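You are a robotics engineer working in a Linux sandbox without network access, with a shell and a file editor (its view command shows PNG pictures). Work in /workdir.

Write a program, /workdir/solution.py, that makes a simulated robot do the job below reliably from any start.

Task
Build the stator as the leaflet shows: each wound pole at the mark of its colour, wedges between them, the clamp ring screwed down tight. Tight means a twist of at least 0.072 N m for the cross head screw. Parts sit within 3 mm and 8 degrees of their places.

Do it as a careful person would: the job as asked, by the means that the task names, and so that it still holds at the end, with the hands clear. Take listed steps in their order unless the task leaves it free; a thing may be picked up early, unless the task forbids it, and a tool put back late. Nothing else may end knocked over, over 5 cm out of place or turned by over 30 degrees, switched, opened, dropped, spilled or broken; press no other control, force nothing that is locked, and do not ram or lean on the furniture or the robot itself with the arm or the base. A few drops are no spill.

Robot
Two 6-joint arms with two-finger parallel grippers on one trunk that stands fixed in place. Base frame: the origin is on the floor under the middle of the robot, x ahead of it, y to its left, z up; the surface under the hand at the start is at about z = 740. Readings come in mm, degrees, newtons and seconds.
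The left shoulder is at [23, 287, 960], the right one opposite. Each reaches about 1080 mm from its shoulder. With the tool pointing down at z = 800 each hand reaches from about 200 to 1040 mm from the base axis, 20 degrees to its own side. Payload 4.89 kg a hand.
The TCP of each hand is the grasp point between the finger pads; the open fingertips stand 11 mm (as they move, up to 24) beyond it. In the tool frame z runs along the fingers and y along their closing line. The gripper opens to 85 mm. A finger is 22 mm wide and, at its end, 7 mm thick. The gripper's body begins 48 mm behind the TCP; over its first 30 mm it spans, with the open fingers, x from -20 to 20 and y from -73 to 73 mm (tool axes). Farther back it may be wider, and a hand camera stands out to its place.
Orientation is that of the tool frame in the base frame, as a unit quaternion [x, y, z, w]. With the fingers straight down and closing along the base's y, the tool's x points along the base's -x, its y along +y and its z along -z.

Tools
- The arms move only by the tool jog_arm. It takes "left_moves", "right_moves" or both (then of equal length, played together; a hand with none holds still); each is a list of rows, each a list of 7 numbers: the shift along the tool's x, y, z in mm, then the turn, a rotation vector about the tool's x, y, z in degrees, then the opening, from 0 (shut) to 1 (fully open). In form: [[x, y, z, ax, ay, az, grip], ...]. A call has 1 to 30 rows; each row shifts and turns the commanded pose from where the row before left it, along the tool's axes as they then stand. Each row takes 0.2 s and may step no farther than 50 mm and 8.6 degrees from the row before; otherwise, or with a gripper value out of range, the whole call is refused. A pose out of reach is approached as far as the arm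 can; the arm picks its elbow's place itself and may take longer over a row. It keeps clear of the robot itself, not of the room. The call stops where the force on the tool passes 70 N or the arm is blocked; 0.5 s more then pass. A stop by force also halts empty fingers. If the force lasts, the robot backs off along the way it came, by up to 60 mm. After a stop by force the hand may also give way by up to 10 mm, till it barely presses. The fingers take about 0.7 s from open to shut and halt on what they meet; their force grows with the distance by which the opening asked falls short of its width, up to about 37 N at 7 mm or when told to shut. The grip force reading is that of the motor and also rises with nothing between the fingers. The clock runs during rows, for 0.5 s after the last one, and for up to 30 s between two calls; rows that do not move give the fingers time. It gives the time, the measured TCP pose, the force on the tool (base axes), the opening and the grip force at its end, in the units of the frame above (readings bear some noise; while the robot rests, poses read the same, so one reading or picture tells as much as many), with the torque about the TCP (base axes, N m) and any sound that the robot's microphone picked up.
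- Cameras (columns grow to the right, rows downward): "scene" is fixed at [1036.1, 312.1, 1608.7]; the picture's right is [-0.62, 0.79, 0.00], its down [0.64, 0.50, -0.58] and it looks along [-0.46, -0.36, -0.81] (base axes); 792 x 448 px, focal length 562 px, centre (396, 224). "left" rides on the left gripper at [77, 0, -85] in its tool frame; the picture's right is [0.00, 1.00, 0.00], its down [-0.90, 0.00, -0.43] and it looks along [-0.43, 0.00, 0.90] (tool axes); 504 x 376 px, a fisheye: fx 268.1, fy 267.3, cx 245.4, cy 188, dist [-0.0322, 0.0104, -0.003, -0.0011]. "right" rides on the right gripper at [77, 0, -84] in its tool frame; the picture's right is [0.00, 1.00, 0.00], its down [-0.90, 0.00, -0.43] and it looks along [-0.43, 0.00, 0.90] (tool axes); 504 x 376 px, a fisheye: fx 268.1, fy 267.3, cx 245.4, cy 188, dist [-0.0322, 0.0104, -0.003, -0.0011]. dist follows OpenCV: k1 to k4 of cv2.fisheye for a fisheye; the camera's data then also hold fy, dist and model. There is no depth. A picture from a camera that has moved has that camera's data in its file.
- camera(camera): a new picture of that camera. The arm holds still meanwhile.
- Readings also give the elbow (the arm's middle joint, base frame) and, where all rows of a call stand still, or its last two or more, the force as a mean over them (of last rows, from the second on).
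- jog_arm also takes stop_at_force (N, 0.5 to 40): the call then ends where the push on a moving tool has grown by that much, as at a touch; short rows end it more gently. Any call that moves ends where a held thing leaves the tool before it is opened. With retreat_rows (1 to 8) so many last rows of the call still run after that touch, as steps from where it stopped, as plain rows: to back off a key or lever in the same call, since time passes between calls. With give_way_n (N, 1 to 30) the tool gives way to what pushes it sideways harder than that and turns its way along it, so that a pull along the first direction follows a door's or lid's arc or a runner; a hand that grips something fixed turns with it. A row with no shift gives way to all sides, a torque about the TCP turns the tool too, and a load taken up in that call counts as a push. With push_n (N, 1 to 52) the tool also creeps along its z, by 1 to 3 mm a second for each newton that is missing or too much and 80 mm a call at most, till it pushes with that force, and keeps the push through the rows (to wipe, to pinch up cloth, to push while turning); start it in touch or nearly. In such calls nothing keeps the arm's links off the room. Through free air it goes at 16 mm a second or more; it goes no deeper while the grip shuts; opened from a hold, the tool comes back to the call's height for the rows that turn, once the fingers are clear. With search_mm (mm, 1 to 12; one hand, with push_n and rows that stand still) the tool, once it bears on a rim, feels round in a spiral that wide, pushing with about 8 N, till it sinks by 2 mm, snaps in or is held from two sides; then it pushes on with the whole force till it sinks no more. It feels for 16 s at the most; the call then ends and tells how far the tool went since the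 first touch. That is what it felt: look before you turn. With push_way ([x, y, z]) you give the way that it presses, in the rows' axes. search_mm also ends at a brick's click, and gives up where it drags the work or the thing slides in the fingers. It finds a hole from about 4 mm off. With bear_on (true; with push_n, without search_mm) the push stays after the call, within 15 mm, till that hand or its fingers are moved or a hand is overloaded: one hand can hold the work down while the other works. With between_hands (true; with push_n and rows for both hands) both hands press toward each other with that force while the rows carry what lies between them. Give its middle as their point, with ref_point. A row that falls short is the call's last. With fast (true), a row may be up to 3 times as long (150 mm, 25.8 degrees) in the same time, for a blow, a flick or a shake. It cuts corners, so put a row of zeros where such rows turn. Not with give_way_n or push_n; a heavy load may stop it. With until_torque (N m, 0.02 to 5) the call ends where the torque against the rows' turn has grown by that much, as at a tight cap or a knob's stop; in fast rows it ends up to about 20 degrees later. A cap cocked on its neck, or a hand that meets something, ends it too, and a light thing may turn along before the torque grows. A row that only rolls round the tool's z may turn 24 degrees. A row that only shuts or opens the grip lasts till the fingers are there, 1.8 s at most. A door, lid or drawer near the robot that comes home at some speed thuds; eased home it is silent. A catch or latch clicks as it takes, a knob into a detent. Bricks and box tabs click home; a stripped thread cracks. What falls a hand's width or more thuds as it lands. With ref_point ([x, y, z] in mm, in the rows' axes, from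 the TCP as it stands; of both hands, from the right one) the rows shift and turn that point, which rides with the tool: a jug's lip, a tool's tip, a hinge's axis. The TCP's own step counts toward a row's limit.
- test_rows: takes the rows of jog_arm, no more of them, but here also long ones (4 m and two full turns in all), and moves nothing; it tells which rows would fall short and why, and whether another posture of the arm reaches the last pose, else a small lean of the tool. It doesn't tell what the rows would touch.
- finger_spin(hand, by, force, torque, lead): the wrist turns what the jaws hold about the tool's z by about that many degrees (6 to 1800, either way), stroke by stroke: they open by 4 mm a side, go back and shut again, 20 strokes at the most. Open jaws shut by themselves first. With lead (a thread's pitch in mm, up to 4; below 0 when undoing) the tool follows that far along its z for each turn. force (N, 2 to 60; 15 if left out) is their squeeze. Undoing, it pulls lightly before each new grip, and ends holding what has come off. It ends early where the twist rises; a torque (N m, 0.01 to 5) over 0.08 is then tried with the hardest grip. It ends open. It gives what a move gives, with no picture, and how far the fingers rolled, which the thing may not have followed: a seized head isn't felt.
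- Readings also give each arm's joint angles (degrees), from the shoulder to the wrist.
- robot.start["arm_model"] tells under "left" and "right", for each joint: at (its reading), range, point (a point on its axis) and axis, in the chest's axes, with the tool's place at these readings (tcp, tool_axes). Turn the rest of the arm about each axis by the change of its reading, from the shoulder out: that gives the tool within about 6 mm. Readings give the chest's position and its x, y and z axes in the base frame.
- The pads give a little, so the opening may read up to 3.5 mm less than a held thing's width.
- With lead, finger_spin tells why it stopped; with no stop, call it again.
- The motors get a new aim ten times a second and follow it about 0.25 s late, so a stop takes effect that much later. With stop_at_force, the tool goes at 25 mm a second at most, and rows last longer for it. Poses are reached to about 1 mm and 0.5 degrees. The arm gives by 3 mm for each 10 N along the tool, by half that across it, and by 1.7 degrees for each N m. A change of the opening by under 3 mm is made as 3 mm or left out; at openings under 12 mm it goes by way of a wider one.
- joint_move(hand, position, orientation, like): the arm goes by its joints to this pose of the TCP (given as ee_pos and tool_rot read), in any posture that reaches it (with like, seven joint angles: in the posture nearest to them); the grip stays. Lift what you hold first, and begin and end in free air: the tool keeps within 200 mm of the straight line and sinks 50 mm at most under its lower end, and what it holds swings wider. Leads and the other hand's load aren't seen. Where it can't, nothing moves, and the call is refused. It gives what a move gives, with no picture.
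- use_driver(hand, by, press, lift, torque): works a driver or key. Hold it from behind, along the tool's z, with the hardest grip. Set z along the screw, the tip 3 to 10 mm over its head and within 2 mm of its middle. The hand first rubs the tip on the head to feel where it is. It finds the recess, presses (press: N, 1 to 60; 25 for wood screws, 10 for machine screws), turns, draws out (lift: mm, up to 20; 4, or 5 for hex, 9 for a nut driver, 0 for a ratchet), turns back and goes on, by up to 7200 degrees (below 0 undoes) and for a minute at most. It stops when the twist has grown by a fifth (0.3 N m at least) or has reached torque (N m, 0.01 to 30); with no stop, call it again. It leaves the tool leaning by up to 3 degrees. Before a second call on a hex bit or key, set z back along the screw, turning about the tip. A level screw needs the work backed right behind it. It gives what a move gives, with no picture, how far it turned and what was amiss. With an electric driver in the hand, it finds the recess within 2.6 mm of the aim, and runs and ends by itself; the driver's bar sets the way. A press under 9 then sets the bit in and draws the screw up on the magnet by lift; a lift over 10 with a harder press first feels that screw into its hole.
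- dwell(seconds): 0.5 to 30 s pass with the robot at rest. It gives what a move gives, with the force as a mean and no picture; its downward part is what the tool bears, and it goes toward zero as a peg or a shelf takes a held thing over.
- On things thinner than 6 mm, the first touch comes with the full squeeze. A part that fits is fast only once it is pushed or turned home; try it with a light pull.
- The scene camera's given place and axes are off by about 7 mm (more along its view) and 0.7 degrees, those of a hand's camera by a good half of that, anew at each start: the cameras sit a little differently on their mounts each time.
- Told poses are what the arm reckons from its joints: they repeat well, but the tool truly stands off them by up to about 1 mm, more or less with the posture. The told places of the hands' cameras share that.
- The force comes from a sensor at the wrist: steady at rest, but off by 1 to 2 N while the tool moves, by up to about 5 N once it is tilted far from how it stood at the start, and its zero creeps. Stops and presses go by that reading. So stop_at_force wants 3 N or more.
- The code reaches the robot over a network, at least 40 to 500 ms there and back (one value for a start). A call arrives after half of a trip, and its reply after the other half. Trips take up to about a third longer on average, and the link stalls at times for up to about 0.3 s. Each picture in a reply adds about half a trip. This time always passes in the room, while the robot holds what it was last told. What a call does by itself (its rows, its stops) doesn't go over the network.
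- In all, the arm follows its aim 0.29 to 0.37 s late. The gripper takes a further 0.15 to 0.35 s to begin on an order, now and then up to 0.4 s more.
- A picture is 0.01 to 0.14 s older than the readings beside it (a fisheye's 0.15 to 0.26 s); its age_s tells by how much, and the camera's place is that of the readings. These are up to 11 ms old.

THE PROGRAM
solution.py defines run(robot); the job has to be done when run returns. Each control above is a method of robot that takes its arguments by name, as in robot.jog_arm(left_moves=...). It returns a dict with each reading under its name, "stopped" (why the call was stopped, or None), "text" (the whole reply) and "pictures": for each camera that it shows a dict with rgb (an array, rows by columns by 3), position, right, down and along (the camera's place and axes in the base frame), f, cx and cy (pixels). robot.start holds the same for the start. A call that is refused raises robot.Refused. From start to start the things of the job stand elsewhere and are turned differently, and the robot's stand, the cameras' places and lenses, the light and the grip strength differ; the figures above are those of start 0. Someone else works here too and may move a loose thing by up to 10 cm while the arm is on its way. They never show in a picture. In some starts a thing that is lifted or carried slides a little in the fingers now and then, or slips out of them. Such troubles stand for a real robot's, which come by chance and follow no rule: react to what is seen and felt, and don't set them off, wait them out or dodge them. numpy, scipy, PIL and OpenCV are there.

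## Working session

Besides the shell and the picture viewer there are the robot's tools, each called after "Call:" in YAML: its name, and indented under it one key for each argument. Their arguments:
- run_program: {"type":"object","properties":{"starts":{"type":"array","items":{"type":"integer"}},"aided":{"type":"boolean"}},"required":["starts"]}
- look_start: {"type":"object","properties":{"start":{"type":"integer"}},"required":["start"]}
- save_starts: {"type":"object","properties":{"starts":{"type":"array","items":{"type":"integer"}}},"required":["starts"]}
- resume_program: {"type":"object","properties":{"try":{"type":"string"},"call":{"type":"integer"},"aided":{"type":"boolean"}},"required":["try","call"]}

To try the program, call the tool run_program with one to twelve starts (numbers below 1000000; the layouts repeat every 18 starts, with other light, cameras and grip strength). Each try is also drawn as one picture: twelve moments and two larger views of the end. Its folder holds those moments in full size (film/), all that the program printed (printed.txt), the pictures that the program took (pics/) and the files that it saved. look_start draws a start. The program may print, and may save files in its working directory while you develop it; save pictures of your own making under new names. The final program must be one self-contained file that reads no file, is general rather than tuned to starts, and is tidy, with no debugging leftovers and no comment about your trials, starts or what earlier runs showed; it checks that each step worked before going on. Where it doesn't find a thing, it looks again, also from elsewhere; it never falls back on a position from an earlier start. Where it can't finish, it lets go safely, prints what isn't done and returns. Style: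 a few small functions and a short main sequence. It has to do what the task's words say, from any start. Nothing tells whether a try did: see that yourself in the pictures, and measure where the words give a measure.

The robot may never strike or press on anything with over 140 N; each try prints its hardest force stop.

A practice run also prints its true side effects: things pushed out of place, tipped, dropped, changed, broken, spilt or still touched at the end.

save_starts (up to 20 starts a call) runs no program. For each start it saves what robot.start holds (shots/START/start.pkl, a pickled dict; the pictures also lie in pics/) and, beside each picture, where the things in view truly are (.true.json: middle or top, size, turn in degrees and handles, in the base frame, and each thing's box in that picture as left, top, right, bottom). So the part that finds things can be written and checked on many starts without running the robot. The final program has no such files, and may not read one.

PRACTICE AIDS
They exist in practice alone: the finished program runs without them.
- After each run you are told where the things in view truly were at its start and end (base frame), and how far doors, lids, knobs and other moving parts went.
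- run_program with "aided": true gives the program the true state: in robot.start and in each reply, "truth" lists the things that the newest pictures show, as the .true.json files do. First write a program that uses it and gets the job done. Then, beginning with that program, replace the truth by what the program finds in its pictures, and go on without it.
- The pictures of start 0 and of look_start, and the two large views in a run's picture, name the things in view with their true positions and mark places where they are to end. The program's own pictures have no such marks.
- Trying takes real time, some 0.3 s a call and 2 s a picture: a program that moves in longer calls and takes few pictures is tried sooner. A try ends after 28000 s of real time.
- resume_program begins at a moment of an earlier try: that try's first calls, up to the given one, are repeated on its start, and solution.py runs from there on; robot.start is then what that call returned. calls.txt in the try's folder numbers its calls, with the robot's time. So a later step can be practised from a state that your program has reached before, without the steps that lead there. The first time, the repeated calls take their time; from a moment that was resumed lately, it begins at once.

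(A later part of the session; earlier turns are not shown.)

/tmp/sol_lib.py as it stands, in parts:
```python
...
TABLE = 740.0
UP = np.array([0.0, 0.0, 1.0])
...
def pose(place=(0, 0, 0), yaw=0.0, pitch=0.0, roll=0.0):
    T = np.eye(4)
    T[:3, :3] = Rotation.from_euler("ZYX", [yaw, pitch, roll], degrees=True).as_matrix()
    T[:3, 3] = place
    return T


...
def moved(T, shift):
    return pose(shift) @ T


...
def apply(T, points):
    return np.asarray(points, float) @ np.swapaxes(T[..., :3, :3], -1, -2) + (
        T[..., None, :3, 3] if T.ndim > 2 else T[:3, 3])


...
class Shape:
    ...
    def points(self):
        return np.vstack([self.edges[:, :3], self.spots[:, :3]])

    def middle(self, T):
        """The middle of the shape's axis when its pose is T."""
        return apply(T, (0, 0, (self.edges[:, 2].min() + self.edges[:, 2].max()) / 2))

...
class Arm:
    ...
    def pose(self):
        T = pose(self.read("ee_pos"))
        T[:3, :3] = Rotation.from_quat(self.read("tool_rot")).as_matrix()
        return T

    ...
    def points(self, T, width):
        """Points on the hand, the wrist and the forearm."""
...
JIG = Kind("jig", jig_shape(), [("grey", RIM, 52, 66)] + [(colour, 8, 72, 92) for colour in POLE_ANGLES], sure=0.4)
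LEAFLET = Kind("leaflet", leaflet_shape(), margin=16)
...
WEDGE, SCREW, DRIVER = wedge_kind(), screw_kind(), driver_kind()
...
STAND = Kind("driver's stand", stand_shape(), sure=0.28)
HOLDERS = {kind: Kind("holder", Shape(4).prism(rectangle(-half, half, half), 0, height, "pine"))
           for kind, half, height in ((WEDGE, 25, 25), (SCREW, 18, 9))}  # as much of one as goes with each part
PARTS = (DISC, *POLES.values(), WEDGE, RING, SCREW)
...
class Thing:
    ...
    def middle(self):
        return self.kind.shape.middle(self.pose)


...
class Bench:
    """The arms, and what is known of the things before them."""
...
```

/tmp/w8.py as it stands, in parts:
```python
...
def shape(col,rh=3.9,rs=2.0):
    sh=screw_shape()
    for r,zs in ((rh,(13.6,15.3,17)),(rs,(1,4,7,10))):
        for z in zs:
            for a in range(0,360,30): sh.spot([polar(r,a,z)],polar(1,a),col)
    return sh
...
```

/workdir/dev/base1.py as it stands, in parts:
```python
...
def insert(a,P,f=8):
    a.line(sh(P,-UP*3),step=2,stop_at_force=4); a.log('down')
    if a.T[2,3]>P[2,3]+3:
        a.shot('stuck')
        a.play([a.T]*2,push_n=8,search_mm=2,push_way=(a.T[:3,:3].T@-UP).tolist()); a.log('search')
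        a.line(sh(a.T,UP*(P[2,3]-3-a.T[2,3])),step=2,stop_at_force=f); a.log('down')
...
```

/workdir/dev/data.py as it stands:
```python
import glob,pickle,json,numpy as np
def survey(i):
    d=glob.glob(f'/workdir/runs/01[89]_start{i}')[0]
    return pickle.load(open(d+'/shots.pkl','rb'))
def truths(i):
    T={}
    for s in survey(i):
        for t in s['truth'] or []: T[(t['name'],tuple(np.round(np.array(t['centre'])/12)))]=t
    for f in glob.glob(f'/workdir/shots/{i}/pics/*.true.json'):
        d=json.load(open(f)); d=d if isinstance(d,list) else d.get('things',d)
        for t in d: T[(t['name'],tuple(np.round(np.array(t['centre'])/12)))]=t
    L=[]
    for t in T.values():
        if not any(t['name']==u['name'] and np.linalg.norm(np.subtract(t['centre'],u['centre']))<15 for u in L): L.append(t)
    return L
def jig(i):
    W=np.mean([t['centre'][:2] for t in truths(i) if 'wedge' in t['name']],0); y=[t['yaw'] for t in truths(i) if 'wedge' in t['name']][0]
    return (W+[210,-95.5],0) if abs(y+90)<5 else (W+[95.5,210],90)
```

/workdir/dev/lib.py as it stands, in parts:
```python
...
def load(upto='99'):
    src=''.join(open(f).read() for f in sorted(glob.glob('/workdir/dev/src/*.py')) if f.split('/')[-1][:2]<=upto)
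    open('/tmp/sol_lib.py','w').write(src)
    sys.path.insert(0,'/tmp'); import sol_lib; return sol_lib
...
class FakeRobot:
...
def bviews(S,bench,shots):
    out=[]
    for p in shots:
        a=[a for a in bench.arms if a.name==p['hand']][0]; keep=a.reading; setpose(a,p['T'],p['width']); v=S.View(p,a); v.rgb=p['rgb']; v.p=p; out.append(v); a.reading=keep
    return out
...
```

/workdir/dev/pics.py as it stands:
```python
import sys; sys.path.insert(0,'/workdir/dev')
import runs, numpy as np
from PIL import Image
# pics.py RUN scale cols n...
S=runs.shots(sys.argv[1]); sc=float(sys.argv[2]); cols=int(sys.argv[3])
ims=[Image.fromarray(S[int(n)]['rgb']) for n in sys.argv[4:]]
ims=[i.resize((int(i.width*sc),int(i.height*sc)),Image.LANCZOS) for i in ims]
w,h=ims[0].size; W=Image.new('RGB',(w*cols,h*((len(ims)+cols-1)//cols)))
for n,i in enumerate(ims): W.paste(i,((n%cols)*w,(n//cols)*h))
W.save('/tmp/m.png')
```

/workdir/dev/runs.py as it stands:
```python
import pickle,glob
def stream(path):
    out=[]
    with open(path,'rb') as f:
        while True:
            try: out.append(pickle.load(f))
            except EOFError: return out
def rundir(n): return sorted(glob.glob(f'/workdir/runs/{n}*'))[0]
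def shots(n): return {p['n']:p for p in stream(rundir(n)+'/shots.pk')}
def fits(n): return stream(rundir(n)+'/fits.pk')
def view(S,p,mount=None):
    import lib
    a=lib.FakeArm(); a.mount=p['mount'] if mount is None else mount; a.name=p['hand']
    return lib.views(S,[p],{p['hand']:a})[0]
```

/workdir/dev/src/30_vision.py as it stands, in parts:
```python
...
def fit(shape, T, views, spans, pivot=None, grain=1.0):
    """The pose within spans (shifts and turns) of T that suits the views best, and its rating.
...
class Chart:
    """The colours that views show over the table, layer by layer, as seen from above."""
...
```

```bash
cd /workdir; sed -n '/^\[82[0-9] /,/^\[87[0-9] /p' runs/043_start3034/log.txt | cut -c1-260 | head -90
```

```text
[820 1481s]   mv lower/jog r 17 {'stop_at_force': 3} [660.0, -186.0, 977.6] F [1.3, -0.9, 0.2] Mz 0.02 w 32.9 stopped in row 12 (right hand): the force on the tool changed by as much as was asked; the commanded pose now  
[821 1482s]   mv turn_screw/jog r 2 {'push_n': 10, 'until_torque': 0.5} [661.9, -187.0, 976.4] F [0.9, -0.4, 6.9] Mz 0.08 w 32.9  
[822 1484s]   mv turn_screw/jog r 2 {'push_n': 10, 'until_torque': 0.5} [662.8, -186.7, 976.4] F [1.9, -1.7, 8.3] Mz 0.15 w 32.9  
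[823 1485s]   mv turn_screw/jog r 2 {'push_n': 10, 'until_torque': 0.5} [664.4, -186.8, 976.4] F [1.9, -1.0, 7.4] Mz 0.17 w 32.9  
[824 1486s]   mv turn_screw/jog r 3 {'push_n': 10, 'until_torque': 0.5} [665.3, -187.0, 976.4] F [2.7, -0.8, 8.2] Mz 0.17 w 32.9  
[825 1487s]   mv turn_screw/jog r 2 {'push_n': 10, 'until_torque': 0.5} [666.9, -188.5, 976.2] F [2.2, 0.2, 7.7] Mz 0.07 w 32.9  
[826 1488s]   mv turn_screw/jog r 2 {'push_n': 10, 'until_torque': 0.5} [667.5, -191.3, 976.3] F [3.3, -0.1, 9.0] Mz 0.03 w 32.9  
[827 1489s]   mv turn_screw/jog r 2 {'push_n': 10, 'until_torque': 0.5} [667.9, -191.1, 976.3] F [2.5, -0.3, 9.1] Mz -0.1 w 32.9  
[828 1490s]   mv turn_screw/jog r 2 {'push_n': 10, 'until_torque': 0.5} [667.8, -192.9, 976.1] F [2.0, 0.1, 8.3] Mz -0.16 w 32.9  
[829 1492s]   mv turn_screw/jog r 3 {'push_n': 10, 'until_torque': 0.5} [666.8, -194.4, 976.1] F [1.4, -0.3, 11.1] Mz -0.19 w 32.9  
[830 1492s]   mv turn_screw/jog r 2 {'push_n': 10, 'until_torque': 0.5} [666.7, -195.7, 976.1] F [0.8, -1.0, 9.8] Mz -0.13 w 32.9  
[831 1494s]   mv turn_screw/jog r 2 {'push_n': 10, 'until_torque': 0.5} [665.2, -196.7, 975.8] F [0.4, -0.5, 10.9] Mz -0.13 w 32.9  
[832 1495s]   mv turn_screw/jog r 2 {'push_n': 10, 'until_torque': 0.5} [663.5, -198.0, 976.0] F [0.2, -1.0, 9.8] Mz -0.07 w 32.9  
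[832 1495s] STROKE tip [-0.8, 0.7, -6.4] -> [-0.2, 0.0, -8.0]  (134.0, [780.0, 798.0], [-2.3, 0.9])
[833 1496s]   mv swing_back/jog r 1  [663.2, -197.1, 996.2] F [0.5, 0.3, 0.3] Mz -0.13 w 32.9  
[834 1501s]   mv swing_back/jog r 25  [660.2, -187.7, 995.1] F [1.0, -1.2, -1.4] Mz -0.02 w 32.9  
[835 1501s] FIT see_held/see_held driver pic [101] 0.48->0.64 d [-0.9, -0.4, -0.1, -0.4, 0.4, -0.0] at [664.5, -193.3, 814.1] 106 
[835 1501s] FIT see_held/see_held driver pic [101] 0.57->0.64 d [-0.9, -0.0, -0.1, 0.0, 0.4, -0.0] at [664.4, -193.4, 814.1] 106 
[835 1501s] TIP [128.7, -2.0, 127.5] axis [-0.5, 0.2] pad [10.2, 2.2, 176.7]
[836 1506s]   mv travel/jog r 17  [955.4, -173.2, 1013.2] F [2.3, 0.7, -1.5] Mz -0.06 w 0.0 stopped in row 17 (right hand): the held thing left the tool; the commanded pose is now the measured one {'heard': 'thud'}
[836 1506s] FAILURE the driver slipped out of the fingers
[837 1510s]   mv travel/jog r 18  [349.7, -399.6, 1149.2] F [-0.4, -0.4, 0.7] Mz -0.02 w 0.0  
[838 1514s]   mv travel/jog l 18  [869.0, 98.6, 1079.2] F [0.1, -0.6, 1.2] Mz -0.05 w 0.0  
[840 1516s]   mv travel/jog l 4  [719.4, 100.1, 1080.8] F [-0.1, -0.1, 1.9] Mz -0.03 w 0.0  
[842 1518s]   mv travel/jog l 6  [500.6, 100.9, 1079.7] F [0.1, 0.0, 1.0] Mz -0.02 w 0.0  
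[844 1521s]   mv travel/jog l 11  [349.5, 398.9, 1150.7] F [-0.3, -0.7, 0.9] Mz -0.04 w 0.0  
[845 1525s]   mv travel/jog r 18  [870.2, -101.6, 1078.7] F [0.7, 0.1, -0.1] Mz -0.02 w 0.0  
[847 1527s]   mv travel/jog r 4  [720.3, -100.6, 1079.8] F [0.0, -0.1, 0.3] Mz -0.01 w 0.0  
[849 1529s]   mv travel/jog r 6  [500.1, -99.1, 1079.7] F [0.2, -0.2, 0.3] Mz -0.01 w 0.0  
[851 1532s]   mv travel/jog r 11  [348.9, -399.4, 1149.5] F [0.0, 0.3, 0.3] Mz 0.0 w 0.0  
[851 1532s] FIT sightings/locate driver pic [107, 104] 0.06->0.08 d [-0.3, 7.7, 0.0, 0.0, 0.0, 0.0] at [545.7, -104.3, 746.0] 0 
[851 1532s] FIT sightings/locate driver pic [102] 0.08->0.14 d [9.9, -8.5, 0.0, 0.0, 0.0, 0.0] at [1051.9, -132.5, 746.0] 0 
[851 1532s] FIT sightings/locate driver pic [105, 102] 0.01->0.03 d [7.0, -2.4, 0.0, 0.0, 0.0, 0.0] at [913.0, -102.4, 740.0] 0 
[851 1532s] FIT sightings/locate driver pic [105, 102] 0.06->0.45 d [10.2, -73.6, 0.0, 0.0, 0.0, 41.3] at [813.7, -173.6, 756.2] 41 
[851 1532s] FIT sightings/locate driver pic [105, 102] 0.01->0.05 d [5.9, 0.0, 0.0, 0.0, 0.0, 0.0] at [971.9, -48.0, 740.0] 0 
[851 1532s] FIT sightings/locate driver pic [106, 107] -0.02->0.06 d [6.1, -5.2, 0.0, 0.0, 0.0, 0.0] at [588.1, -361.2, 740.0] 0 
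[851 1532s] FAILURE no hand can take the driver where it is needed
[852 1540s]   mv travel/jog l 16  [850.1, 169.7, 1081.0] F [-0.9, -0.5, 0.8] Mz -0.05 w 0.0  
[854 1542s]   mv travel/jog l 4  [700.3, 170.2, 1080.8] F [-0.7, 0.1, 1.3] Mz -0.03 w 0.0  
[856 1544s]   mv travel/jog l 6  [479.7, 169.5, 1080.4] F [-0.2, -0.2, 2.0] Mz -0.04 w 0.0  
[858 1547s]   mv travel/jog l 9  [350.1, 399.8, 1151.0] F [-0.6, -0.8, 1.8] Mz -0.04 w 0.0  
[859 1552s]   mv travel/jog r 16  [849.1, -170.3, 1080.1] F [0.7, 0.5, 0.0] Mz -0.02 w 0.0  
[861 1554s]   mv travel/jog r 4  [700.6, -168.5, 1079.9] F [0.2, -0.4, 0.2] Mz -0.01 w 0.0  
[863 1556s]   mv travel/jog r 6  [479.5, -169.0, 1080.1] F [0.4, -0.5, 0.2] Mz -0.01 w 0.0  
[865 1559s]   mv travel/jog r 9  [350.9, -400.4, 1150.4] F [0.4, 0.1, 0.1] Mz -0.03 w 0.0  
[865 1559s] FIT sightings/locate driver pic [111, 108] 0.10->0.16 d [-8.8, 3.2, 0.0, 0.0, 0.0, 0.0] at [1057.2, -116.8, 746.0] 0 
[865 1559s] FIT sightings/locate driver pic [113, 110] 0.02->0.06 d [5.1, 8.4, 0.0, 0.0, 0.0, 0.0] at [543.1, -123.6, 746.0] 0 
[865 1559s] FIT sightings/locate driver pic [108] 0.04->0.07 d [10.1, -1.8, 0.0, 0.0, 0.0, 0.0] at [1128.1, -121.8, 746.0] 0 
[865 1559s] FIT sightings/locate driver pic [111, 108] -0.01->0.03 d [6.3, -5.2, 0.0, 0.0, 0.0, 0.0] at [908.3, -101.2, 740.0] 0 
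[865 1559s] FIT sightings/locate driver pic [111, 108] 0.11->0.54 d [13.9, -78.3, 0.0, 0.0, 0.0, 41.2] at [813.4, -174.3, 756.2] 41 
[865 1559s] FIT sightings/locate driver pic [111, 108] 0.01->0.02 d [-5.2, 3.4, 0.0, 0.0, 0.0, 0.0] at [960.8, -44.6, 740.0] 0 
[865 1559s] FIT sightings/locate driver pic [111, 108] 0.10->0.33 d [186.0, 74.6, 0.0, -0.0, -0.0, -140.1] at [1049.5, 26.6, 756.2] -140 
[865 1559s] FIT sightings/locate driver pic [112, 113] 0.06->0.07 d [0.8, 0.2, 0.0, 0.0, 0.0, 0.0] at [586.8, -351.8, 740.0] 0 
[865 1559s] FAILURE no hand can take the driver where it is needed
[866 1566s]   mv travel/jog l 14  [800.3, 239.0, 1079.8] F [0.0, -0.6, 0.9] Mz -0.03 w 0.0  
[868 1568s]   mv travel/jog l 4  [649.6, 240.6, 1080.2] F [-0.7, -0.4, 0.9] Mz -0.03 w 0.0  
[870 1570s]   mv travel/jog l 6  [429.6, 240.6, 1080.3] F [-0.4, -0.5, 1.0] Mz -0.04 w 0.0  
```

```bash
cd /workdir; python3 dev/pics.py 043_start3034 1.5 2 111 108 105 112; ls runs/043_start3034/film
```

```text
00_0s.png
01_58s.png
02_126s.png
03_229s.png
04_318s.png
05_493s.png
06_677s.png
07_984s.png
08_1155s.png
09_1421s.png
10_1668s.png
11_2013s.png
```

View /tmp/m.png

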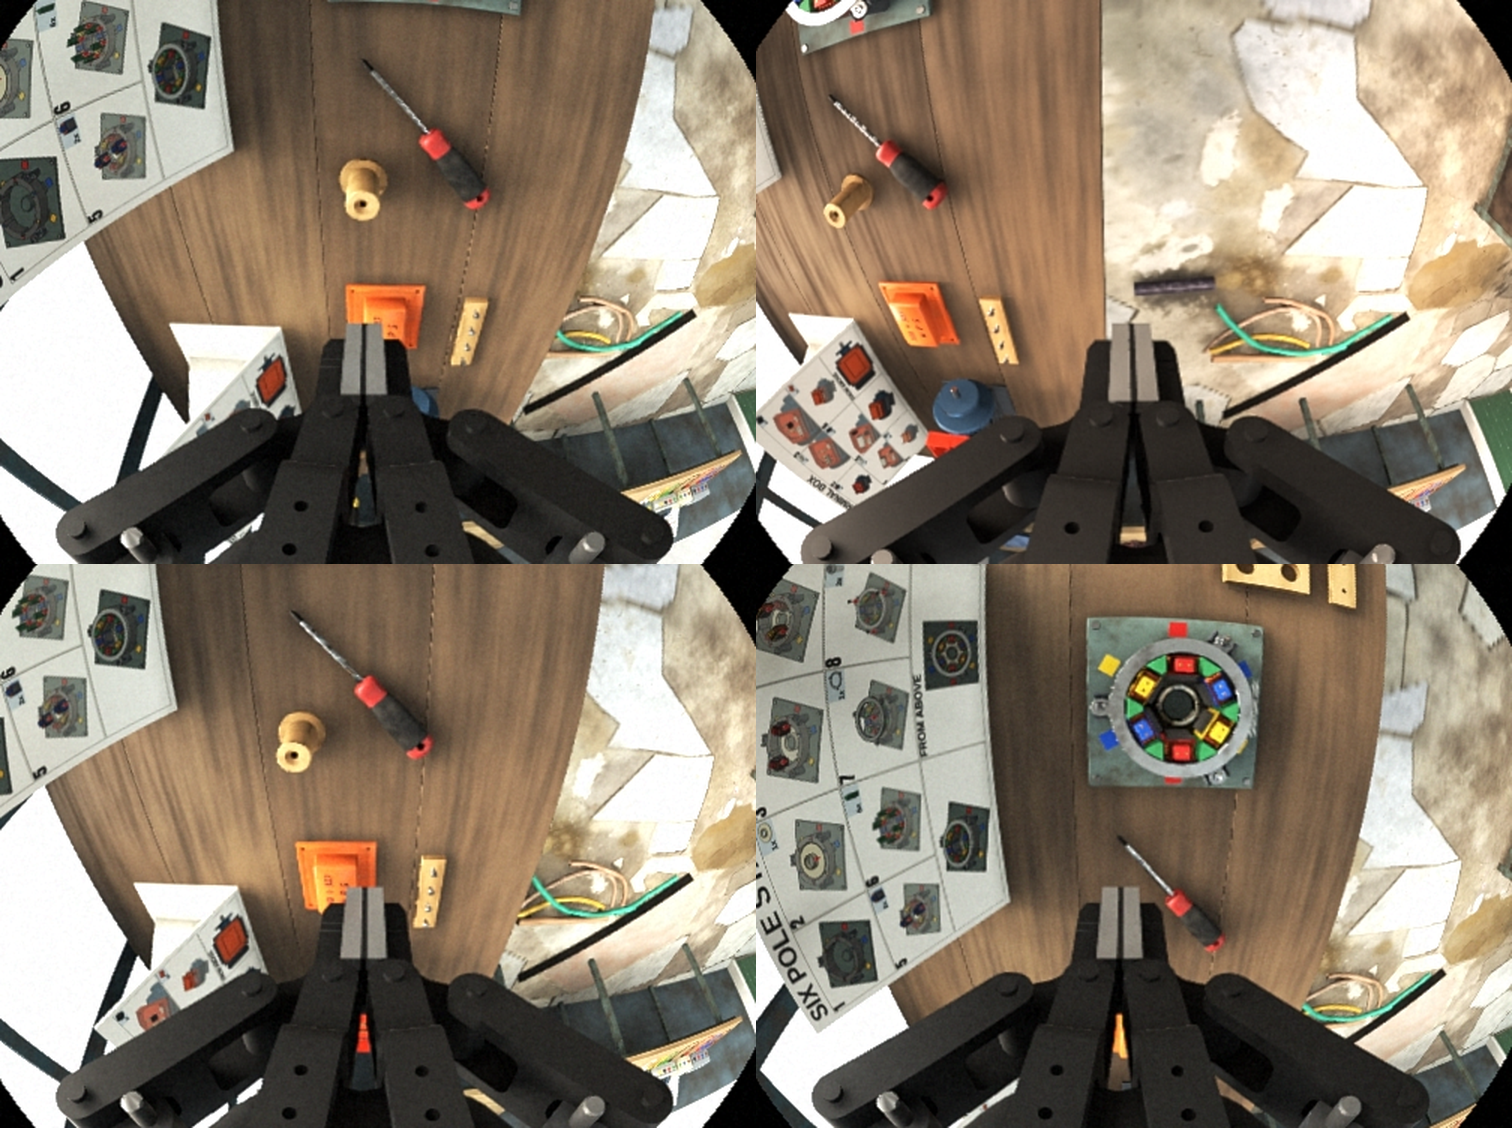

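```bash
cd /workdir; for d in runs/0[2-4]*; do [ -f $d/log.txt ] && grep -B3 'slipped out' $d/log.txt | grep -E 'left the tool|slipped' | cut -c1-170 | sed "s#^#$(basename $d) #" | paste - - | awk '{print}' | sed 's/stopped in //; s/(.* hand): the held thing left the tool.*FAILURE//' | cut -c1-200; done; grep -nE 'FAILURE|SLID|STATE' runs/043_start2006/log.txt | sed -n '1,40p' | cut -c1-200; grep -n 'FIT approach' runs/043_start2006/log.txt | grep wedge | sed -n 1,30p | cut -c1-230
```

```text
027_start13 [62 116s]   mv set_in/travel r 13  [674.3, -18.2, 890.3] F [-0.6, 0.0, -0.1] Mz 0.0 w 0.0 row 5  the red pole slipped out of the fingers
027_start14 [80 171s]   mv bring/take r 3  [741.4, 56.9, 835.7] F [0.0, 0.3, -0.4] Mz -0.02 w 0.0 row 3  the red pole slipped out of the fingers
027_start14 [129 288s]   mv set_in/travel r 2  [895.0, -158.9, 890.6] F [0.2, 0.1, -0.1] Mz -0.02 w 0.0 row 2  the yellow pole slipped out of the fingers
027_start9 [107 218s]   mv bring/take l 3  [844.5, 42.3, 837.3] F [-0.9, -0.6, 0.1] Mz 0.02 w 0.0 row 3  the red pole slipped out of the fingers
028_start13 [276 508s]   mv travel/jog r 10  [620.6, 92.0, 840.1] F [-1.9, -5.1, -0.1] Mz 0.45 w 0.0 row 10  the blue pole slipped out of the fingers
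028_start14 [84 198s]   mv take/jog r 3  [792.7, -33.8, 835.7] F [0.0, 0.4, -0.7] Mz 0.0 w 0.0 row 3  the red pole slipped out of the fingers
028_start14 [208 484s]   mv travel/jog r 11  [882.3, -227.5, 840.3] F [-1.7, 2.0, 1.4] Mz -0.23 w 0.0 row 4  the blue pole slipped out of the fingers
028_start6 [203 478s]   mv travel/jog r 20  [779.5, 117.1, 892.3] F [-0.6, -0.1, -0.4] Mz 0.01 w 0.0 row 7  the blue pole slipped out of the fingers
028_start9 [247 486s]   mv travel/jog r 18  [824.1, 22.4, 893.2] F [-0.2, -0.2, -0.1] Mz 0.03 w 0.0 row 8  the blue pole slipped out of the fingers
031_start1023 [423 710s]   mv travel/jog r 8  [603.1, -35.2, 857.3] F [-0.4, 0.6, 0.0] Mz 0.01 w 0.0 row 5  the screw slipped out of the fingers
036_start1023 [873 1636s]   mv travel/jog r 19  [844.9, -211.2, 796.7] F [0.3, 1.3, -0.5] Mz -0.03 w 0.0 row 12  the wedge slipped out of the fingers
036_start1023 [909 1710s]   mv travel/jog r 7  [758.3, -61.6, 795.3] F [1.0, 1.4, -0.9] Mz -0.04 w 0.0 row 4  the wedge slipped out of the fingers
043_start2006 [270 512s]   mv travel/jog r 16  [765.3, -271.4, 888.7] F [-0.7, -0.5, -0.5] Mz 0.01 w 0.0 row 4  the wedge slipped out of the fingers
043_start3002 [165 324s]   mv travel/jog l 2  [985.9, 33.5, 892.3] F [0.1, -0.4, -1.1] Mz 0.0 w 0.0 row 2  the blue pole slipped out of the fingers
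043_start3033 [98 209s]   mv travel/jog l 11  [851.0, 10.2, 893.6] F [-0.6, -1.2, -1.4] Mz 0.04 w 0.0 row 5  the red pole slipped out of the fingers
043_start3033 [270 593s]   mv travel/jog l 5  [841.2, 263.3, 974.3] F [0.7, -1.9, -2.4] Mz -0.01 w 0.0 row 5  the blue pole slipped out of the fingers
043_start3034 [46 104s]   mv travel/jog r 5  [734.1, -149.6, 833.0] F [-0.4, -0.2, 0.2] Mz -0.01 w 13.7 row 3  the disc slipped out of the fingers
043_start3034 [836 1506s]   mv travel/jog r 17  [955.4, -173.2, 1013.2] F [2.3, 0.7, -1.5] Mz -0.06 w 0.0 row 17  the driver slipped out of the fingers
62:[36 62s] STATE disc
91:[57 126s] STATE red pole
121:[79 177s] STATE red pole
134:[89 193s] SLID red pole travel/jog tool [-0.1, -0.5, 2.9] base [0.1, -0.5, -2.9] tilt 1 -> 0 at [866.0, -133.0, 845.0] w 12.0
151:[100 214s] STATE yellow pole
181:[122 252s] STATE yellow pole
210:[144 291s] STATE yellow pole
240:[166 337s] STATE blue pole
272:[190 382s] STATE blue pole
304:[214 421s] STATE wedge
337:[239 464s] STATE wedge
365:[259 498s] STATE wedge
379:[270 512s] SLID wedge travel/jog tool [15.4, -37.9, 76.9] base [29.5, -28.3, -76.9] tilt 1 -> 0 at [795.0, -300.0, 771.0] w 0.0
381:[270 512s] FAILURE the wedge slipped out of the fingers
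433:[286 538s] STATE wedge
471:[315 590s] STATE wedge
500:[336 624s] STATE wedge
528:[356 672s] FAILURE the fingers did not get round the wedge
579:[373 701s] STATE wedge
586:[377 714s] FAILURE the wedge is not where it was
644:[394 743s] STATE wedge
651:[398 759s] FAILURE the wedge is not where it was
709:[415 786s] STATE wedge
737:[434 846s] FAILURE the fingers did not get round the wedge
788:[451 875s] STATE wedge
803:[461 900s] FAILURE the fingers did not get round the wedge
861:[478 929s] STATE wedge
869:[482 947s] FAILURE the wedge is not where it was
922:[499 977s] STATE wedge
929:[503 993s] FAILURE the wedge is not where it was
980:[520 1026s] STATE wedge
1008:[539 1080s] FAILURE the fingers did not get round the wedge
1062:[556 1108s] STATE wedge
1070:[560 1124s] FAILURE the wedge is not where it was
1123:[577 1152s] STATE wedge
1130:[581 1168s] FAILURE the wedge is not where it was
1181:[598 1197s] STATE wedge
1195:[607 1221s] FAILURE the fingers did not get round the wedge
1253:[624 1250s] STATE wedge
1282:[644 1309s] FAILURE the fingers did not get round the wedge
312:[220 435s] FIT approach/locate wedge pic [29] 0.41->0.65 d [0.5, 2.3, 0.0, 0.0, 0.0, -0.6] at [745.2, -249.7, 744.0] 0 | true slot wedg d[-0.3, -0.3, -0.5] yaw 0.0 tilt 0 z [744.0, 799.0]
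343:[243 470s] FIT approach/locate wedge pic [31] 0.47->0.66 d [0.4, 0.9, 0.0, 0.0, 0.0, -8.8] at [795.8, -250.3, 744.0] 0 | true slot wedg d[-0.9, 0.3, -0.5] yaw 0.0 tilt 0 z [744.0, 799.0]
371:[263 502s] FIT approach/locate wedge pic [33] 0.44->0.67 d [-0.4, 3.8, 0.0, 0.0, 0.0, -0.0] at [744.2, -299.6, 744.0] 1 | true slot wedg d[0.7, -0.4, -0.5] yaw 0.0 tilt 0 z [744.0, 799.0]
439:[290 552s] FIT approach/locate wedge pic [40] 0.43->0.68 d [-0.5, 1.9, 0.0, -0.0, -0.0, -114.3] at [795.8, -299.2, 744.0] 1 | true slot wedg d[-0.9, -0.8, -0.5] yaw 0.0 tilt 0 z [744.0, 799.0]
443:[293 556s] FIT approach/locate wedge pic [41] 0.57->0.66 d [-0.5, -0.5, 0.0, 0.0, 0.0, 0.6] at [795.3, -299.8, 744.0] 2 | true slot wedg d[-0.4, -0.2, -0.5] yaw 0.0 tilt 0 z [744.0, 799.0]
477:[319 594s] FIT approach/locate wedge pic [43] 0.33->0.66 d [1.6, 0.2, 0.0, 0.0, 0.0, -4.4] at [795.9, -351.2, 744.0] 0 | true slot wedg d[-1.0, 1.2, -0.5] yaw 0.0 tilt 0 z [744.0, 799.0]
512:[349 646s] FIT approach/locate wedge pic [45, 46, 47, 48] 0.23->0.36 d [2.0, 15.3, 0.0, 0.0, 0.0, 174.5] at [755.1, -386.2, 740.0] 175 | true slot wedg d[-5.0, -9.8, -12.5] yaw 90.0 tilt 109 z [740.0, 771.0]
513:[349 646s] FIT approach/locate wedge pic [45, 46, 47, 48] 0.02->0.58 d [25.5, -22.3, 0.0, 0.0, 0.0, 92.2] at [751.0, -423.9, 747.0] 92 | true slot wedg d[0.0, 0.4, 8.1] yaw 90.0 tilt 109 z [740.0, 771.0]
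514:[349 646s] FIT approach/locate wedge pic [45, 46, 47, 48] 0.03->0.58 d [20.3, 32.8, 0.0, 0.0, 0.0, -87.4] at [745.8, -368.7, 745.3] 3 | true slot wedg d[2.9, 0.2, 9.6] yaw 90.0 tilt 109 z [740.0, 771.0]
515:[349 646s] FIT approach/locate wedge pic [45, 46, 47, 48] 0.02->0.58 d [22.3, -22.6, 0.0, 0.0, -0.0, 91.9] at [747.9, -424.2, 745.3] 2 | true slot wedg d[2.9, 0.7, 9.6] yaw 90.0 tilt 109 z [740.0, 771.0]
520:[353 658s] FIT approach/locate wedge pic [45, 46, 47, 49] 0.08->0.30 d [5.2, 12.1, 0.0, -0.0, -0.0, -166.0] at [755.2, -384.3, 740.0] -166 | true slot wedg d[-5.1, -11.6, -12.5] yaw 90.0 tilt 109 z [740.0, 771.0]
521:[353 658s] FIT approach/locate wedge pic [45, 46, 47, 49] 0.04->0.54 d [28.9, -27.1, 0.0, 0.0, 0.0, 92.8] at [751.4, -423.6, 747.0] 93 | true slot wedg d[-0.1, 0.1, 8.1] yaw 90.0 tilt 109 z [740.0, 771.0]
522:[353 658s] FIT approach/locate wedge pic [45, 46, 47, 49] 0.04->0.53 d [23.4, 27.6, 0.0, 0.0, 0.0, -87.6] at [745.9, -368.8, 745.3] 2 | true slot wedg d[2.9, 0.3, 9.6] yaw 90.0 tilt 109 z [740.0, 771.0]
523:[353 658s] FIT approach/locate wedge pic [45, 46, 47, 49] 0.04->0.55 d [25.3, -27.5, 0.0, 0.0, -0.0, 91.8] at [747.8, -423.9, 745.3] 2 | true slot wedg d[3.0, 0.4, 9.6] yaw 90.0 tilt 109 z [740.0, 771.0]
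585:[377 714s] FIT approach/locate wedge pic [56] 0.07->0.26 d [-7.6, 6.5, 0.0, 0.0, 0.0, 70.0] at [748.0, -302.5, 744.0] -132 | true slot wedg d[4.1, -14.4, -10.5] yaw 32.0 tilt 90 z [749.0, 774.0]
650:[398 759s] FIT approach/locate wedge pic [63] 0.17->0.26 d [-5.2, 8.2, 0.0, 0.0, 0.0, 129.7] at [744.2, -374.7, 744.0] 169 
721:[427 819s] FIT approach/locate wedge pic [70, 71, 72, 73] 0.26->0.42 d [3.7, 4.5, 0.0, -0.0, -0.0, -180.0] at [756.1, -396.9, 740.0] -180 | true slot wedg d[-6.0, 0.9, -12.5] yaw 90.0 tilt 109 z [740.0, 771.0]
722:[427 819s] FIT approach/locate wedge pic [70, 71, 72, 73] 0.05->0.58 d [26.5, -22.2, 0.0, 0.0, 0.0, 90.4] at [751.4, -423.6, 747.0] 90 | true slot wedg d[-1.2, 0.1, 8.1] yaw 90.0 tilt 109 z [740.0, 771.0]
723:[427 819s] FIT approach/locate wedge pic [70, 71, 72, 73] 0.04->0.55 d [23.1, 33.4, 0.0, -0.0, -0.0, -90.1] at [748.0, -368.0, 745.3] 0 | true slot wedg d[1.9, -0.5, 9.6] yaw 90.0 tilt 109 z [740.0, 771.0]
724:[427 819s] FIT approach/locate wedge pic [70, 71, 72, 73] 0.05->0.57 d [23.0, -21.8, 0.0, -0.0, 0.0, 89.9] at [747.9, -423.2, 745.3] 0 | true slot wedg d[1.9, -0.3, 9.6] yaw 90.0 tilt 109 z [740.0, 771.0]
729:[431 832s] FIT approach/locate wedge pic [70, 71, 72, 74] 0.10->0.31 d [3.8, 10.7, 0.0, -0.0, -0.0, -169.1] at [755.0, -385.4, 740.0] -169 | true slot wedg d[-4.9, -10.6, -12.5] yaw 90.0 tilt 109 z [740.0, 771.0]
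730:[431 832s] FIT approach/locate wedge pic [70, 71, 72, 74] 0.04->0.54 d [28.0, -27.5, 0.0, 0.0, 0.0, 92.8] at [751.7, -423.5, 747.0] 93 | true slot wedg d[-0.4, 0.1, 8.1] yaw 90.0 tilt 109 z [740.0, 771.0]
731:[431 832s] FIT approach/locate wedge pic [70, 71, 72, 74] 0.06->0.54 d [30.8, -27.3, 0.0, -0.0, 0.0, 90.3] at [754.5, -423.4, 745.3] -180 | true slot wedg d[-4.3, -0.1, 9.6] yaw 90.0 tilt 109 z [740.0, 771.0]
732:[431 832s] FIT approach/locate wedge pic [70, 71, 72, 74] 0.04->0.54 d [24.5, -27.6, 0.0, 0.0, -0.0, 91.8] at [748.2, -423.6, 745.3] 2 | true slot wedg d[2.6, 0.1, 9.6] yaw 90.0 tilt 109 z [740.0, 771.0]
795:[455 891s] FIT approach/locate wedge pic [81] 0.27->0.51 d [-7.6, 6.2, 0.0, 0.0, 0.0, -10.5] at [744.0, -301.2, 744.0] 26 | true slot wedg d[7.9, -15.9, -10.5] yaw 32.0 tilt 90 z [749.0, 774.0]
868:[482 947s] FIT approach/locate wedge pic [88] 0.15->0.27 d [-3.7, 11.7, 0.0, 0.0, 0.0, 132.9] at [745.3, -375.3, 744.0] 169 
928:[503 993s] FIT approach/locate wedge pic [95] 0.21->0.38 d [0.4, -15.4, 0.0, 0.0, 0.0, 26.6] at [756.7, -333.1, 744.0] -141 | true slot wedg d[-4.6, 16.2, -10.5] yaw 32.0 tilt 90 z [749.0, 774.0]
992:[532 1055s] FIT approach/locate wedge pic [102, 103, 104, 105] 0.11->0.32 d [-3.8, 15.3, 0.0, -0.0, -0.0, -175.7] at [755.1, -385.2, 740.0] -176 | true slot wedg d[-5.0, -10.8, -12.5] yaw 90.0 tilt 109 z [740.0, 771.0]
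993:[532 1055s] FIT approach/locate wedge pic [102, 103, 104, 105] 0.04->0.58 d [19.9, -23.0, 0.0, 0.0, 0.0, 93.5] at [751.3, -423.4, 747.0] 94 | true slot wedg d[0.4, -0.0, 8.1] yaw 90.0 tilt 109 z [740.0, 771.0]
994:[532 1055s] FIT approach/locate wedge pic [102, 103, 104, 105] 0.04->0.54 d [13.8, 31.9, 0.0, -0.0, 0.0, -86.4] at [745.2, -368.6, 745.3] 4 | true slot wedg d[3.0, 0.0, 9.6] yaw 90.0 tilt 109 z [740.0, 771.0]
```

```bash
cd /workdir; python3 dev/pics.py 043_start2006 1.0 3 45 46 47 48 56 81 38 39 40
```

```text
(no output)
```

View /tmp/m.png

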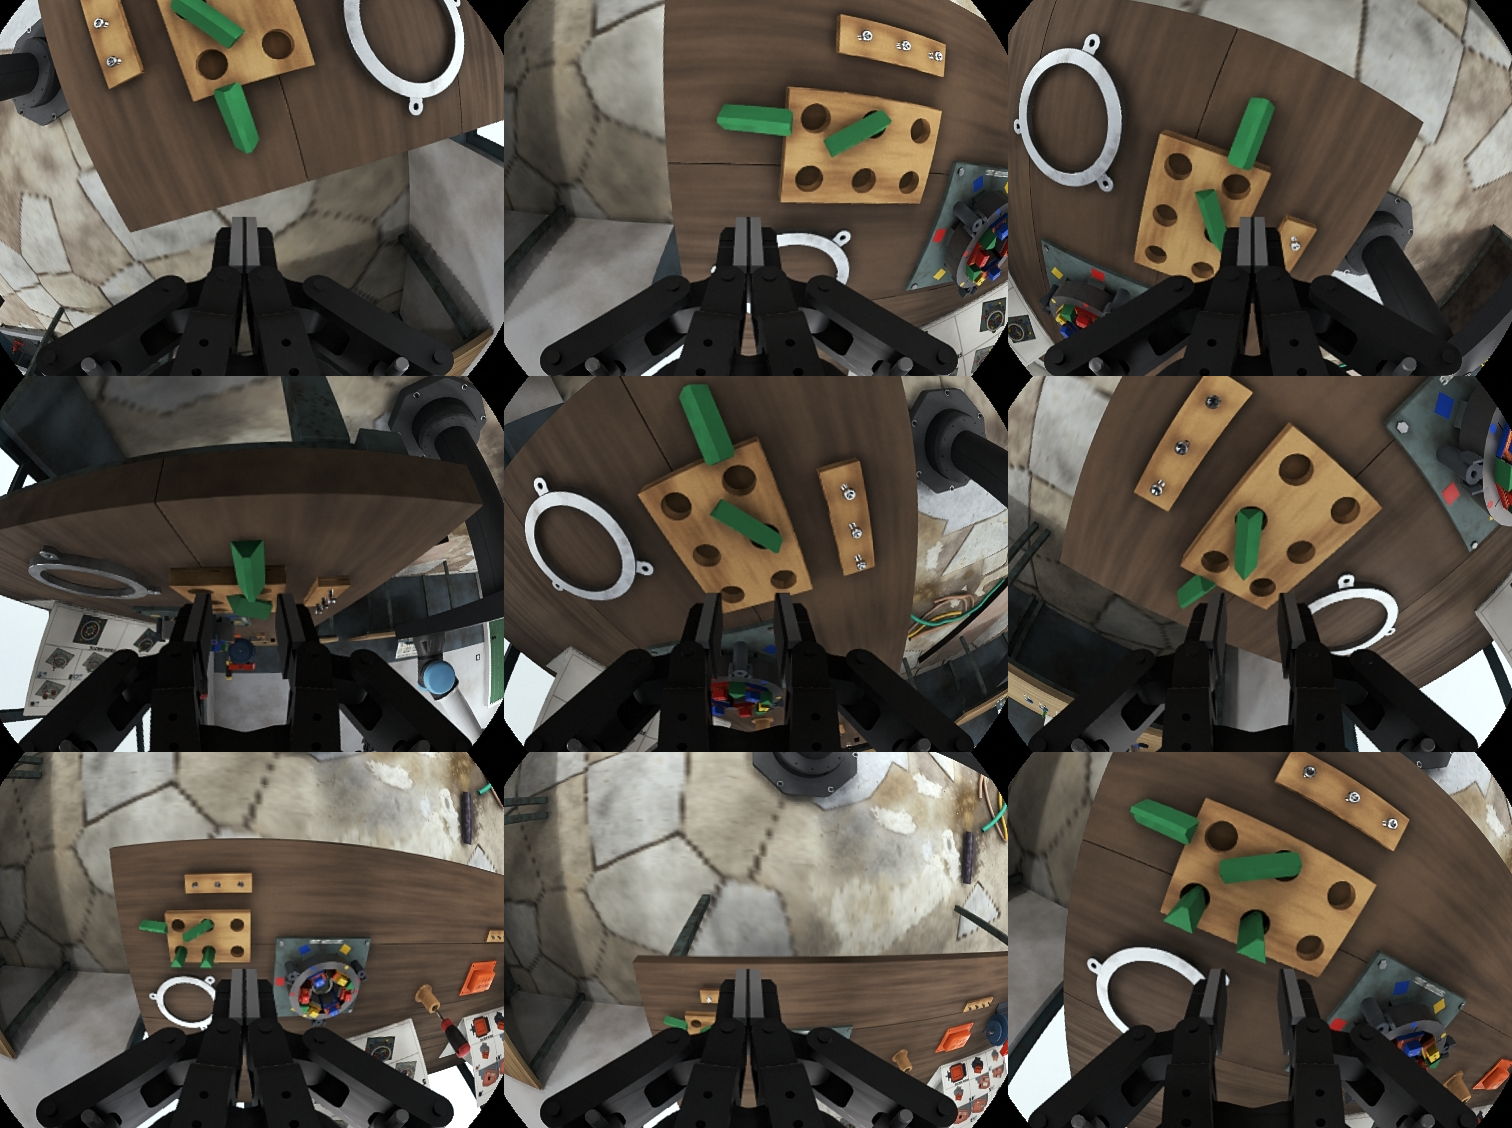

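```bash
cd /workdir; cat /tmp/exp3.py; cat dev/sub.py; python3 - <<'E'
import sys; sys.path.insert(0,'dev')
import runs
S=runs.shots('043_start2006')
for t in S[46]['truth']: print(t)
E
cat /tmp/e6.py
```

```text
# drops chosen lifts on purpose, somewhere over the bare table on the way
_rng = np.random.default_rng(SEED)
_todo = dict(TODO); _SPOTS = SPOTS; _seen = []
_set = set_in
def set_in(bench, arm, goal, descent):
    thing = arm.thing; kind = thing.kind
    if descent is kind.descent and _todo.get(kind.name, 0) and not any(gap(place(thing.pose), s) < 150 and place(thing.pose)[2] < 742 for s in _seen):
        _todo[kind.name] -= 1
        spot = apply(bench.jig, _SPOTS[_rng.integers(len(_SPOTS))] + (0,)); _seen.append(spot)
        way = polar(1, _rng.uniform(0, 360)); h = _rng.uniform(55, 95); v = _rng.uniform(10, 35)
        at = moved(arm.pose, np.r_[spot[:2] - 1.5 * v * way[:2], TABLE + h] - place(arm.pose @ arm.held))
        if TIP: at = at @ pose(roll=_rng.choice([-1, 1]) * 0, pitch=_rng.choice([-1, 1]) * 14)
        while not arm.reaches(at, 0): at = moved(at, 10 * unit((arm.base - place(at)) * (1, 1, 0)))
        arm.travel(at, bench.relief(but=thing))
        arm.thing = None; arm.opening = 30.0
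        arm.line(moved(arm.pose, 3.9 * v * way), v)
        arm.play([arm.pose] * 5); arm.look()
        t = min([t for t in _D['truth'] if kind.name in t['name']], key=lambda t: gap(t['centre'], spot), default=None)
        _log('EXP drop', kind.name, _r(spot), t)
        raise Failure('dropped on purpose')
    return _set(bench, arm, goal, descent)
def tighten_screws(bench): pass
def sub(f,a,b):
    import glob
    p=glob.glob('/workdir/dev/src/'+f+'*')[0] if f[0].isdigit() else '/workdir/dev/'+f
    s=open(p).read(); assert s.count(a)==1,(f,a,s.count(a)); open(p,'w').write(s.replace(a,b))
def between(f,a,b,new):
    """replace from the start of a up to (not including) b; b None = to the end"""
    import glob
    p=glob.glob('/workdir/dev/src/'+f+'*')[0] if f[0].isdigit() else '/workdir/dev/'+f
    s=open(p).read(); assert s.count(a)==1,(f,a,s.count(a)); i=s.index(a); j=len(s) if b is None else s.index(b,i+1)
    open(p,'w').write(s[:i]+new+s[j:])
{'name': 'insulating disc', 'centre': [865.0, -90.0, 757.0], 'size': [97.0, 97.0, 18.0], 'yaw': -99.0, 'tilt': 0, 'foot_top_z': [748.0, 766.0]}
{'name': 'red wound pole', 'centre': [865.0, -132.0, 778.0], 'size': [32.0, 32.0, 57.0], 'yaw': -90.0, 'tilt': 0, 'foot_top_z': [750.0, 807.0]}
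{'name': 'yellow wound pole', 'centre': [902.0, -111.0, 778.0], 'size': [32.0, 32.0, 57.0], 'yaw': -30.0, 'tilt': 0, 'foot_top_z': [750.0, 807.0]}
{'name': 'blue wound pole', 'centre': [828.0, -112.0, 778.0], 'size': [32.0, 32.0, 57.0], 'yaw': -149.0, 'tilt': 0, 'foot_top_z': [750.0, 807.0]}
{'name': 'red wound pole', 'centre': [865.0, -48.0, 778.0], 'size': [32.0, 32.0, 57.0], 'yaw': 90.0, 'tilt': 0, 'foot_top_z': [750.0, 807.0]}
{'name': 'yellow wound pole', 'centre': [828.0, -68.0, 778.0], 'size': [32.0, 32.0, 57.0], 'yaw': 150.0, 'tilt': 0, 'foot_top_z': [750.0, 807.0]}
{'name': 'blue wound pole', 'centre': [902.0, -69.0, 778.0], 'size': [32.0, 32.0, 57.0], 'yaw': 30.0, 'tilt': 0, 'foot_top_z': [750.0, 807.0]}
{'name': 'slot wedge', 'centre': [887.0, -128.0, 777.0], 'size': [14.0, 21.0, 55.0], 'yaw': -60.0, 'tilt': 0, 'foot_top_z': [750.0, 805.0]}
{'name': 'slot wedge', 'centre': [752.0, -317.0, 761.0], 'size': [14.0, 21.0, 55.0], 'yaw': 32.0, 'tilt': 90, 'foot_top_z': [749.0, 774.0]}
{'name': 'slot wedge', 'centre': [750.0, -396.0, 755.0], 'size': [14.0, 21.0, 55.0], 'yaw': 90.0, 'tilt': 109, 'foot_top_z': [740.0, 771.0]}
{'name': 'slot wedge', 'centre': [842.0, -52.0, 777.0], 'size': [14.0, 21.0, 55.0], 'yaw': 120.0, 'tilt': 0, 'foot_top_z': [750.0, 805.0]}
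{'name': 'slot wedge', 'centre': [844.0, -129.0, 777.0], 'size': [14.0, 21.0, 55.0], 'yaw': -121.0, 'tilt': 0, 'foot_top_z': [750.0, 805.0]}
{'name': 'slot wedge', 'centre': [821.0, -89.0, 777.0], 'size': [14.0, 21.0, 55.0], 'yaw': 179.0, 'tilt': 0, 'foot_top_z': [750.0, 805.0]}
{'name': 'clamp ring', 'centre': [919.0, -361.0, 745.0], 'size': [148.0, 151.0, 10.0], 'yaw': 170.0, 'tilt': 0, 'foot_top_z': [740.0, 750.0]}
{'name': 'cross head screw', 'centre': [675.0, -244.0, 753.0], 'size': [9.0, 9.0, 18.0], 'yaw': -90.0, 'tilt': 0, 'foot_top_z': [744.0, 762.0]}
{'name': 'cross head screw', 'centre': [675.0, -280.0, 753.0], 'size': [9.0, 9.0, 18.0], 'yaw': -90.0, 'tilt': 0, 'foot_top_z': [744.0, 762.0]}
import sys,glob,re; sys.path.insert(0,'/workdir/dev')
import numpy as np,collections
res=collections.defaultdict(list)
for d in sorted(sum([glob.glob('/workdir/runs/'+p+'*') for p in sys.argv[1:]],[])):
    kind=None; seq=[]; goal=None
    for l in open(d+'/log.txt'):
        if 'STATE' in l: kind=l.split()[-1]; seq=[]
        m=re.search(r'PLAN .*\(\'(\w+)\', ([\d.]+), \[([\d., -]+)\]',l)
        if m: goal=np.array(eval(m.group(3))); cost=m.group(2)
        m=re.search(r'mv (lower/jog|set_in/lower) . \d+ \{.*?\} \[([\d., -]+)\]',l)
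        if m and seq is not None and 'w 0.0' not in l: seq.append(np.array(eval(m.group(2))))
        if ('release' in l or 'FAILURE' in l) and seq and kind!='driver':
            if goal is not None and goal[2]>745: res[kind].append((d[-11:],cost,seq,'FAIL' in l))
            seq=[]
for k,v in res.items():
    print(k,len(v),sorted(collections.Counter(len(s[2]) for s in v).items()))
    for d,c,s,f in v:
        if len(s)>2: print('   ',d,'cost',c,'FAIL' if f else '',' '.join(f'({x[0]-s[0][0]:.1f},{x[1]-s[0][1]:.1f},{x[2]:.0f})' for x in s))
```

```bash
mkdir -p /tmp/w; cat > /tmp/w/h.py <<'E'
import sys,glob,pickle,time; sys.path.insert(0,'/workdir/dev')
from lib import *
S=load(); from sol_lib import *
import runs
def state(run,call=None):
    fs=sorted(glob.glob(runs.rundir(run)+'/state*.pkl'),key=lambda f:int(f.split('state')[-1][:-4]))
    if call is not None: fs=[f for f in fs if int(f.split('state')[-1][:-4])<=call] or fs[:1]
    return pickle.load(open(fs[-1],'rb'))
def bench_of(run,call=None):
    st=state(run,call); K={k.name:k for k in (*PARTS,JIG,DRIVER,LEAFLET,STAND)}
    b=Bench(FakeRobot()); b.jig=st['jig']; b.fixed,b.loose=([Thing(K[n],T) for n,T in st[k]] for k in ('fixed','loose'))
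    b.chart=Chart([]); b.chart.layers=st['layers']; b.driver=[t for t in b.fixed if t.kind is DRIVER][0]; b.stand=[t for t in b.fixed if t.kind is STAND][0]
    for a,(m,o),g in zip(b.arms,st['arms'],st['gains']): a.mount,a.gains=m,g
    b.holders=[Thing(HOLDERS[WEDGE if w else SCREW],T) for w,T in st.get('holders',[])]
    return b
def getviews(run,b,ns,cache={}):
    if run not in cache: cache.clear(); cache[run]=runs.shots(run)
    return bviews(S,b,[cache[run][n] for n in ns])
def boxmid(shape,T): return apply(T,(shape.points.min(0)+shape.points.max(0))/2)
def tiltof(T): return round(float(np.degrees(np.arccos(np.clip(T[2,2],-1,1)))),1)
def headof(T): return round(float(np.degrees(np.arctan2(T[1,2],T[0,2]))),1)
E
cat > /tmp/w/a1.py <<'E'
from h import *
run='043_start2006'; b=bench_of(run,336); V=getviews(run,b,[45,46,47])
for spot in ((755,-386),(748,-305)):
    spot=np.r_[spot,TABLE]; kind=WEDGE; shape=kind.shape; t0=time.time(); flat=[]
    for k,rest in enumerate([np.eye(4),*kind.rests]):
        for lift in (0,14):
            T,s=fit(shape,moved(rest,spot+lift*UP),V,(20,20,0,0,0,180)); flat.append((T,s)); print(k,lift,round(s,2),boxmid(shape,T).round(1),headof(T),round(time.time()-t0,1))
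    for T,s in sorted(flat,key=lambda r:-r[1])[:5]:
        R,s2=fit(shape,T,V,(4,4,8,0,24,0.01),pose(shape.middle(T),headof(T)))
        print('  ',round(s,2),'->',round(s2,2),boxmid(shape,R).round(1),headof(R),tiltof(R),R[2,:3].round(2),round(time.time()-t0,1))
E
cd /tmp/w; OMP_NUM_THREADS=1 python3 a1.py
```

```text
0 0 0.39 [ 755.1 -386.   767.5] 0.0 0.4
0 14 0.4 [ 755.5 -390.8  781.5] 0.0 0.9
1 0 0.6 [ 750.  -396.3  746.9] 92.4 2.0
1 14 0.6 [ 751.4 -396.3  760.9] 91.9 3.2
2 0 0.59 [ 747.1 -396.4  745.4] -87.9 4.1
2 14 0.55 [ 748.6 -395.6  759.4] -88.1 5.2
3 0 0.6 [ 747.1 -396.6  745.4] 92.2 6.1
3 14 0.57 [ 748.7 -396.3  759.4] 91.8 7.2
   0.6 -> 0.74 [ 750.7 -396.8  754.6] 90.2 74.1 [-0.96  0.    0.27] 7.4
   0.6 -> 0.65 [ 747.4 -395.3  749. ] 90.0 71.9 [ 0.47 -0.83  0.31] 7.6
   0.6 -> 0.73 [ 750.7 -396.7  754.4] 90.2 74.2 [-0.96  0.01  0.27] 7.8
   0.59 -> 0.67 [ 747.4 -394.6  749. ] -90.1 109.7 [ 0.47  0.82 -0.34] 8.0
   0.57 -> 0.61 [ 748.7 -396.5  758.8] 90.3 73.6 [ 0.48 -0.83  0.28] 8.2
0 0 0.31 [ 751.1 -315.   767.5] 0.0 0.4
0 14 0.3 [ 753.8 -321.4  781.5] 0.0 0.8
1 0 0.48 [ 759.5 -309.5  746.9] 121.8 1.6
1 14 0.56 [ 755.7 -314.4  760.9] 122.5 2.6
2 0 0.5 [ 760.  -308.9  745.4] 126.2 3.4
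2 14 0.72 [ 752.3 -315.   759.4] -57.5 4.2
3 0 0.47 [ 756.8 -312.2  745.4] 119.8 5.0
3 14 0.7 [ 752.6 -315.7  759.4] 122.6 5.8
   0.72 -> 0.72 [ 752.3 -315.2  759.8] -57.5 89.4 [0.5  0.87 0.01] 6.0
   0.7 -> 0.72 [ 752.6 -315.9  760. ] 122.1 93.1 [ 0.5  -0.86 -0.05] 6.1
   0.56 -> 0.58 [ 755.5 -314.2  762.8] 122.5 85.3 [-1.    0.    0.08] 6.3
   0.5 -> 0.56 [ 756.1 -312.4  754.7] 122.5 93.7 [ 0.5   0.87 -0.06] 6.5
   0.48 -> 0.53 [ 756.2 -313.7  756.2] 120.2 103.4 [-0.97 -0.   -0.23] 6.6
```

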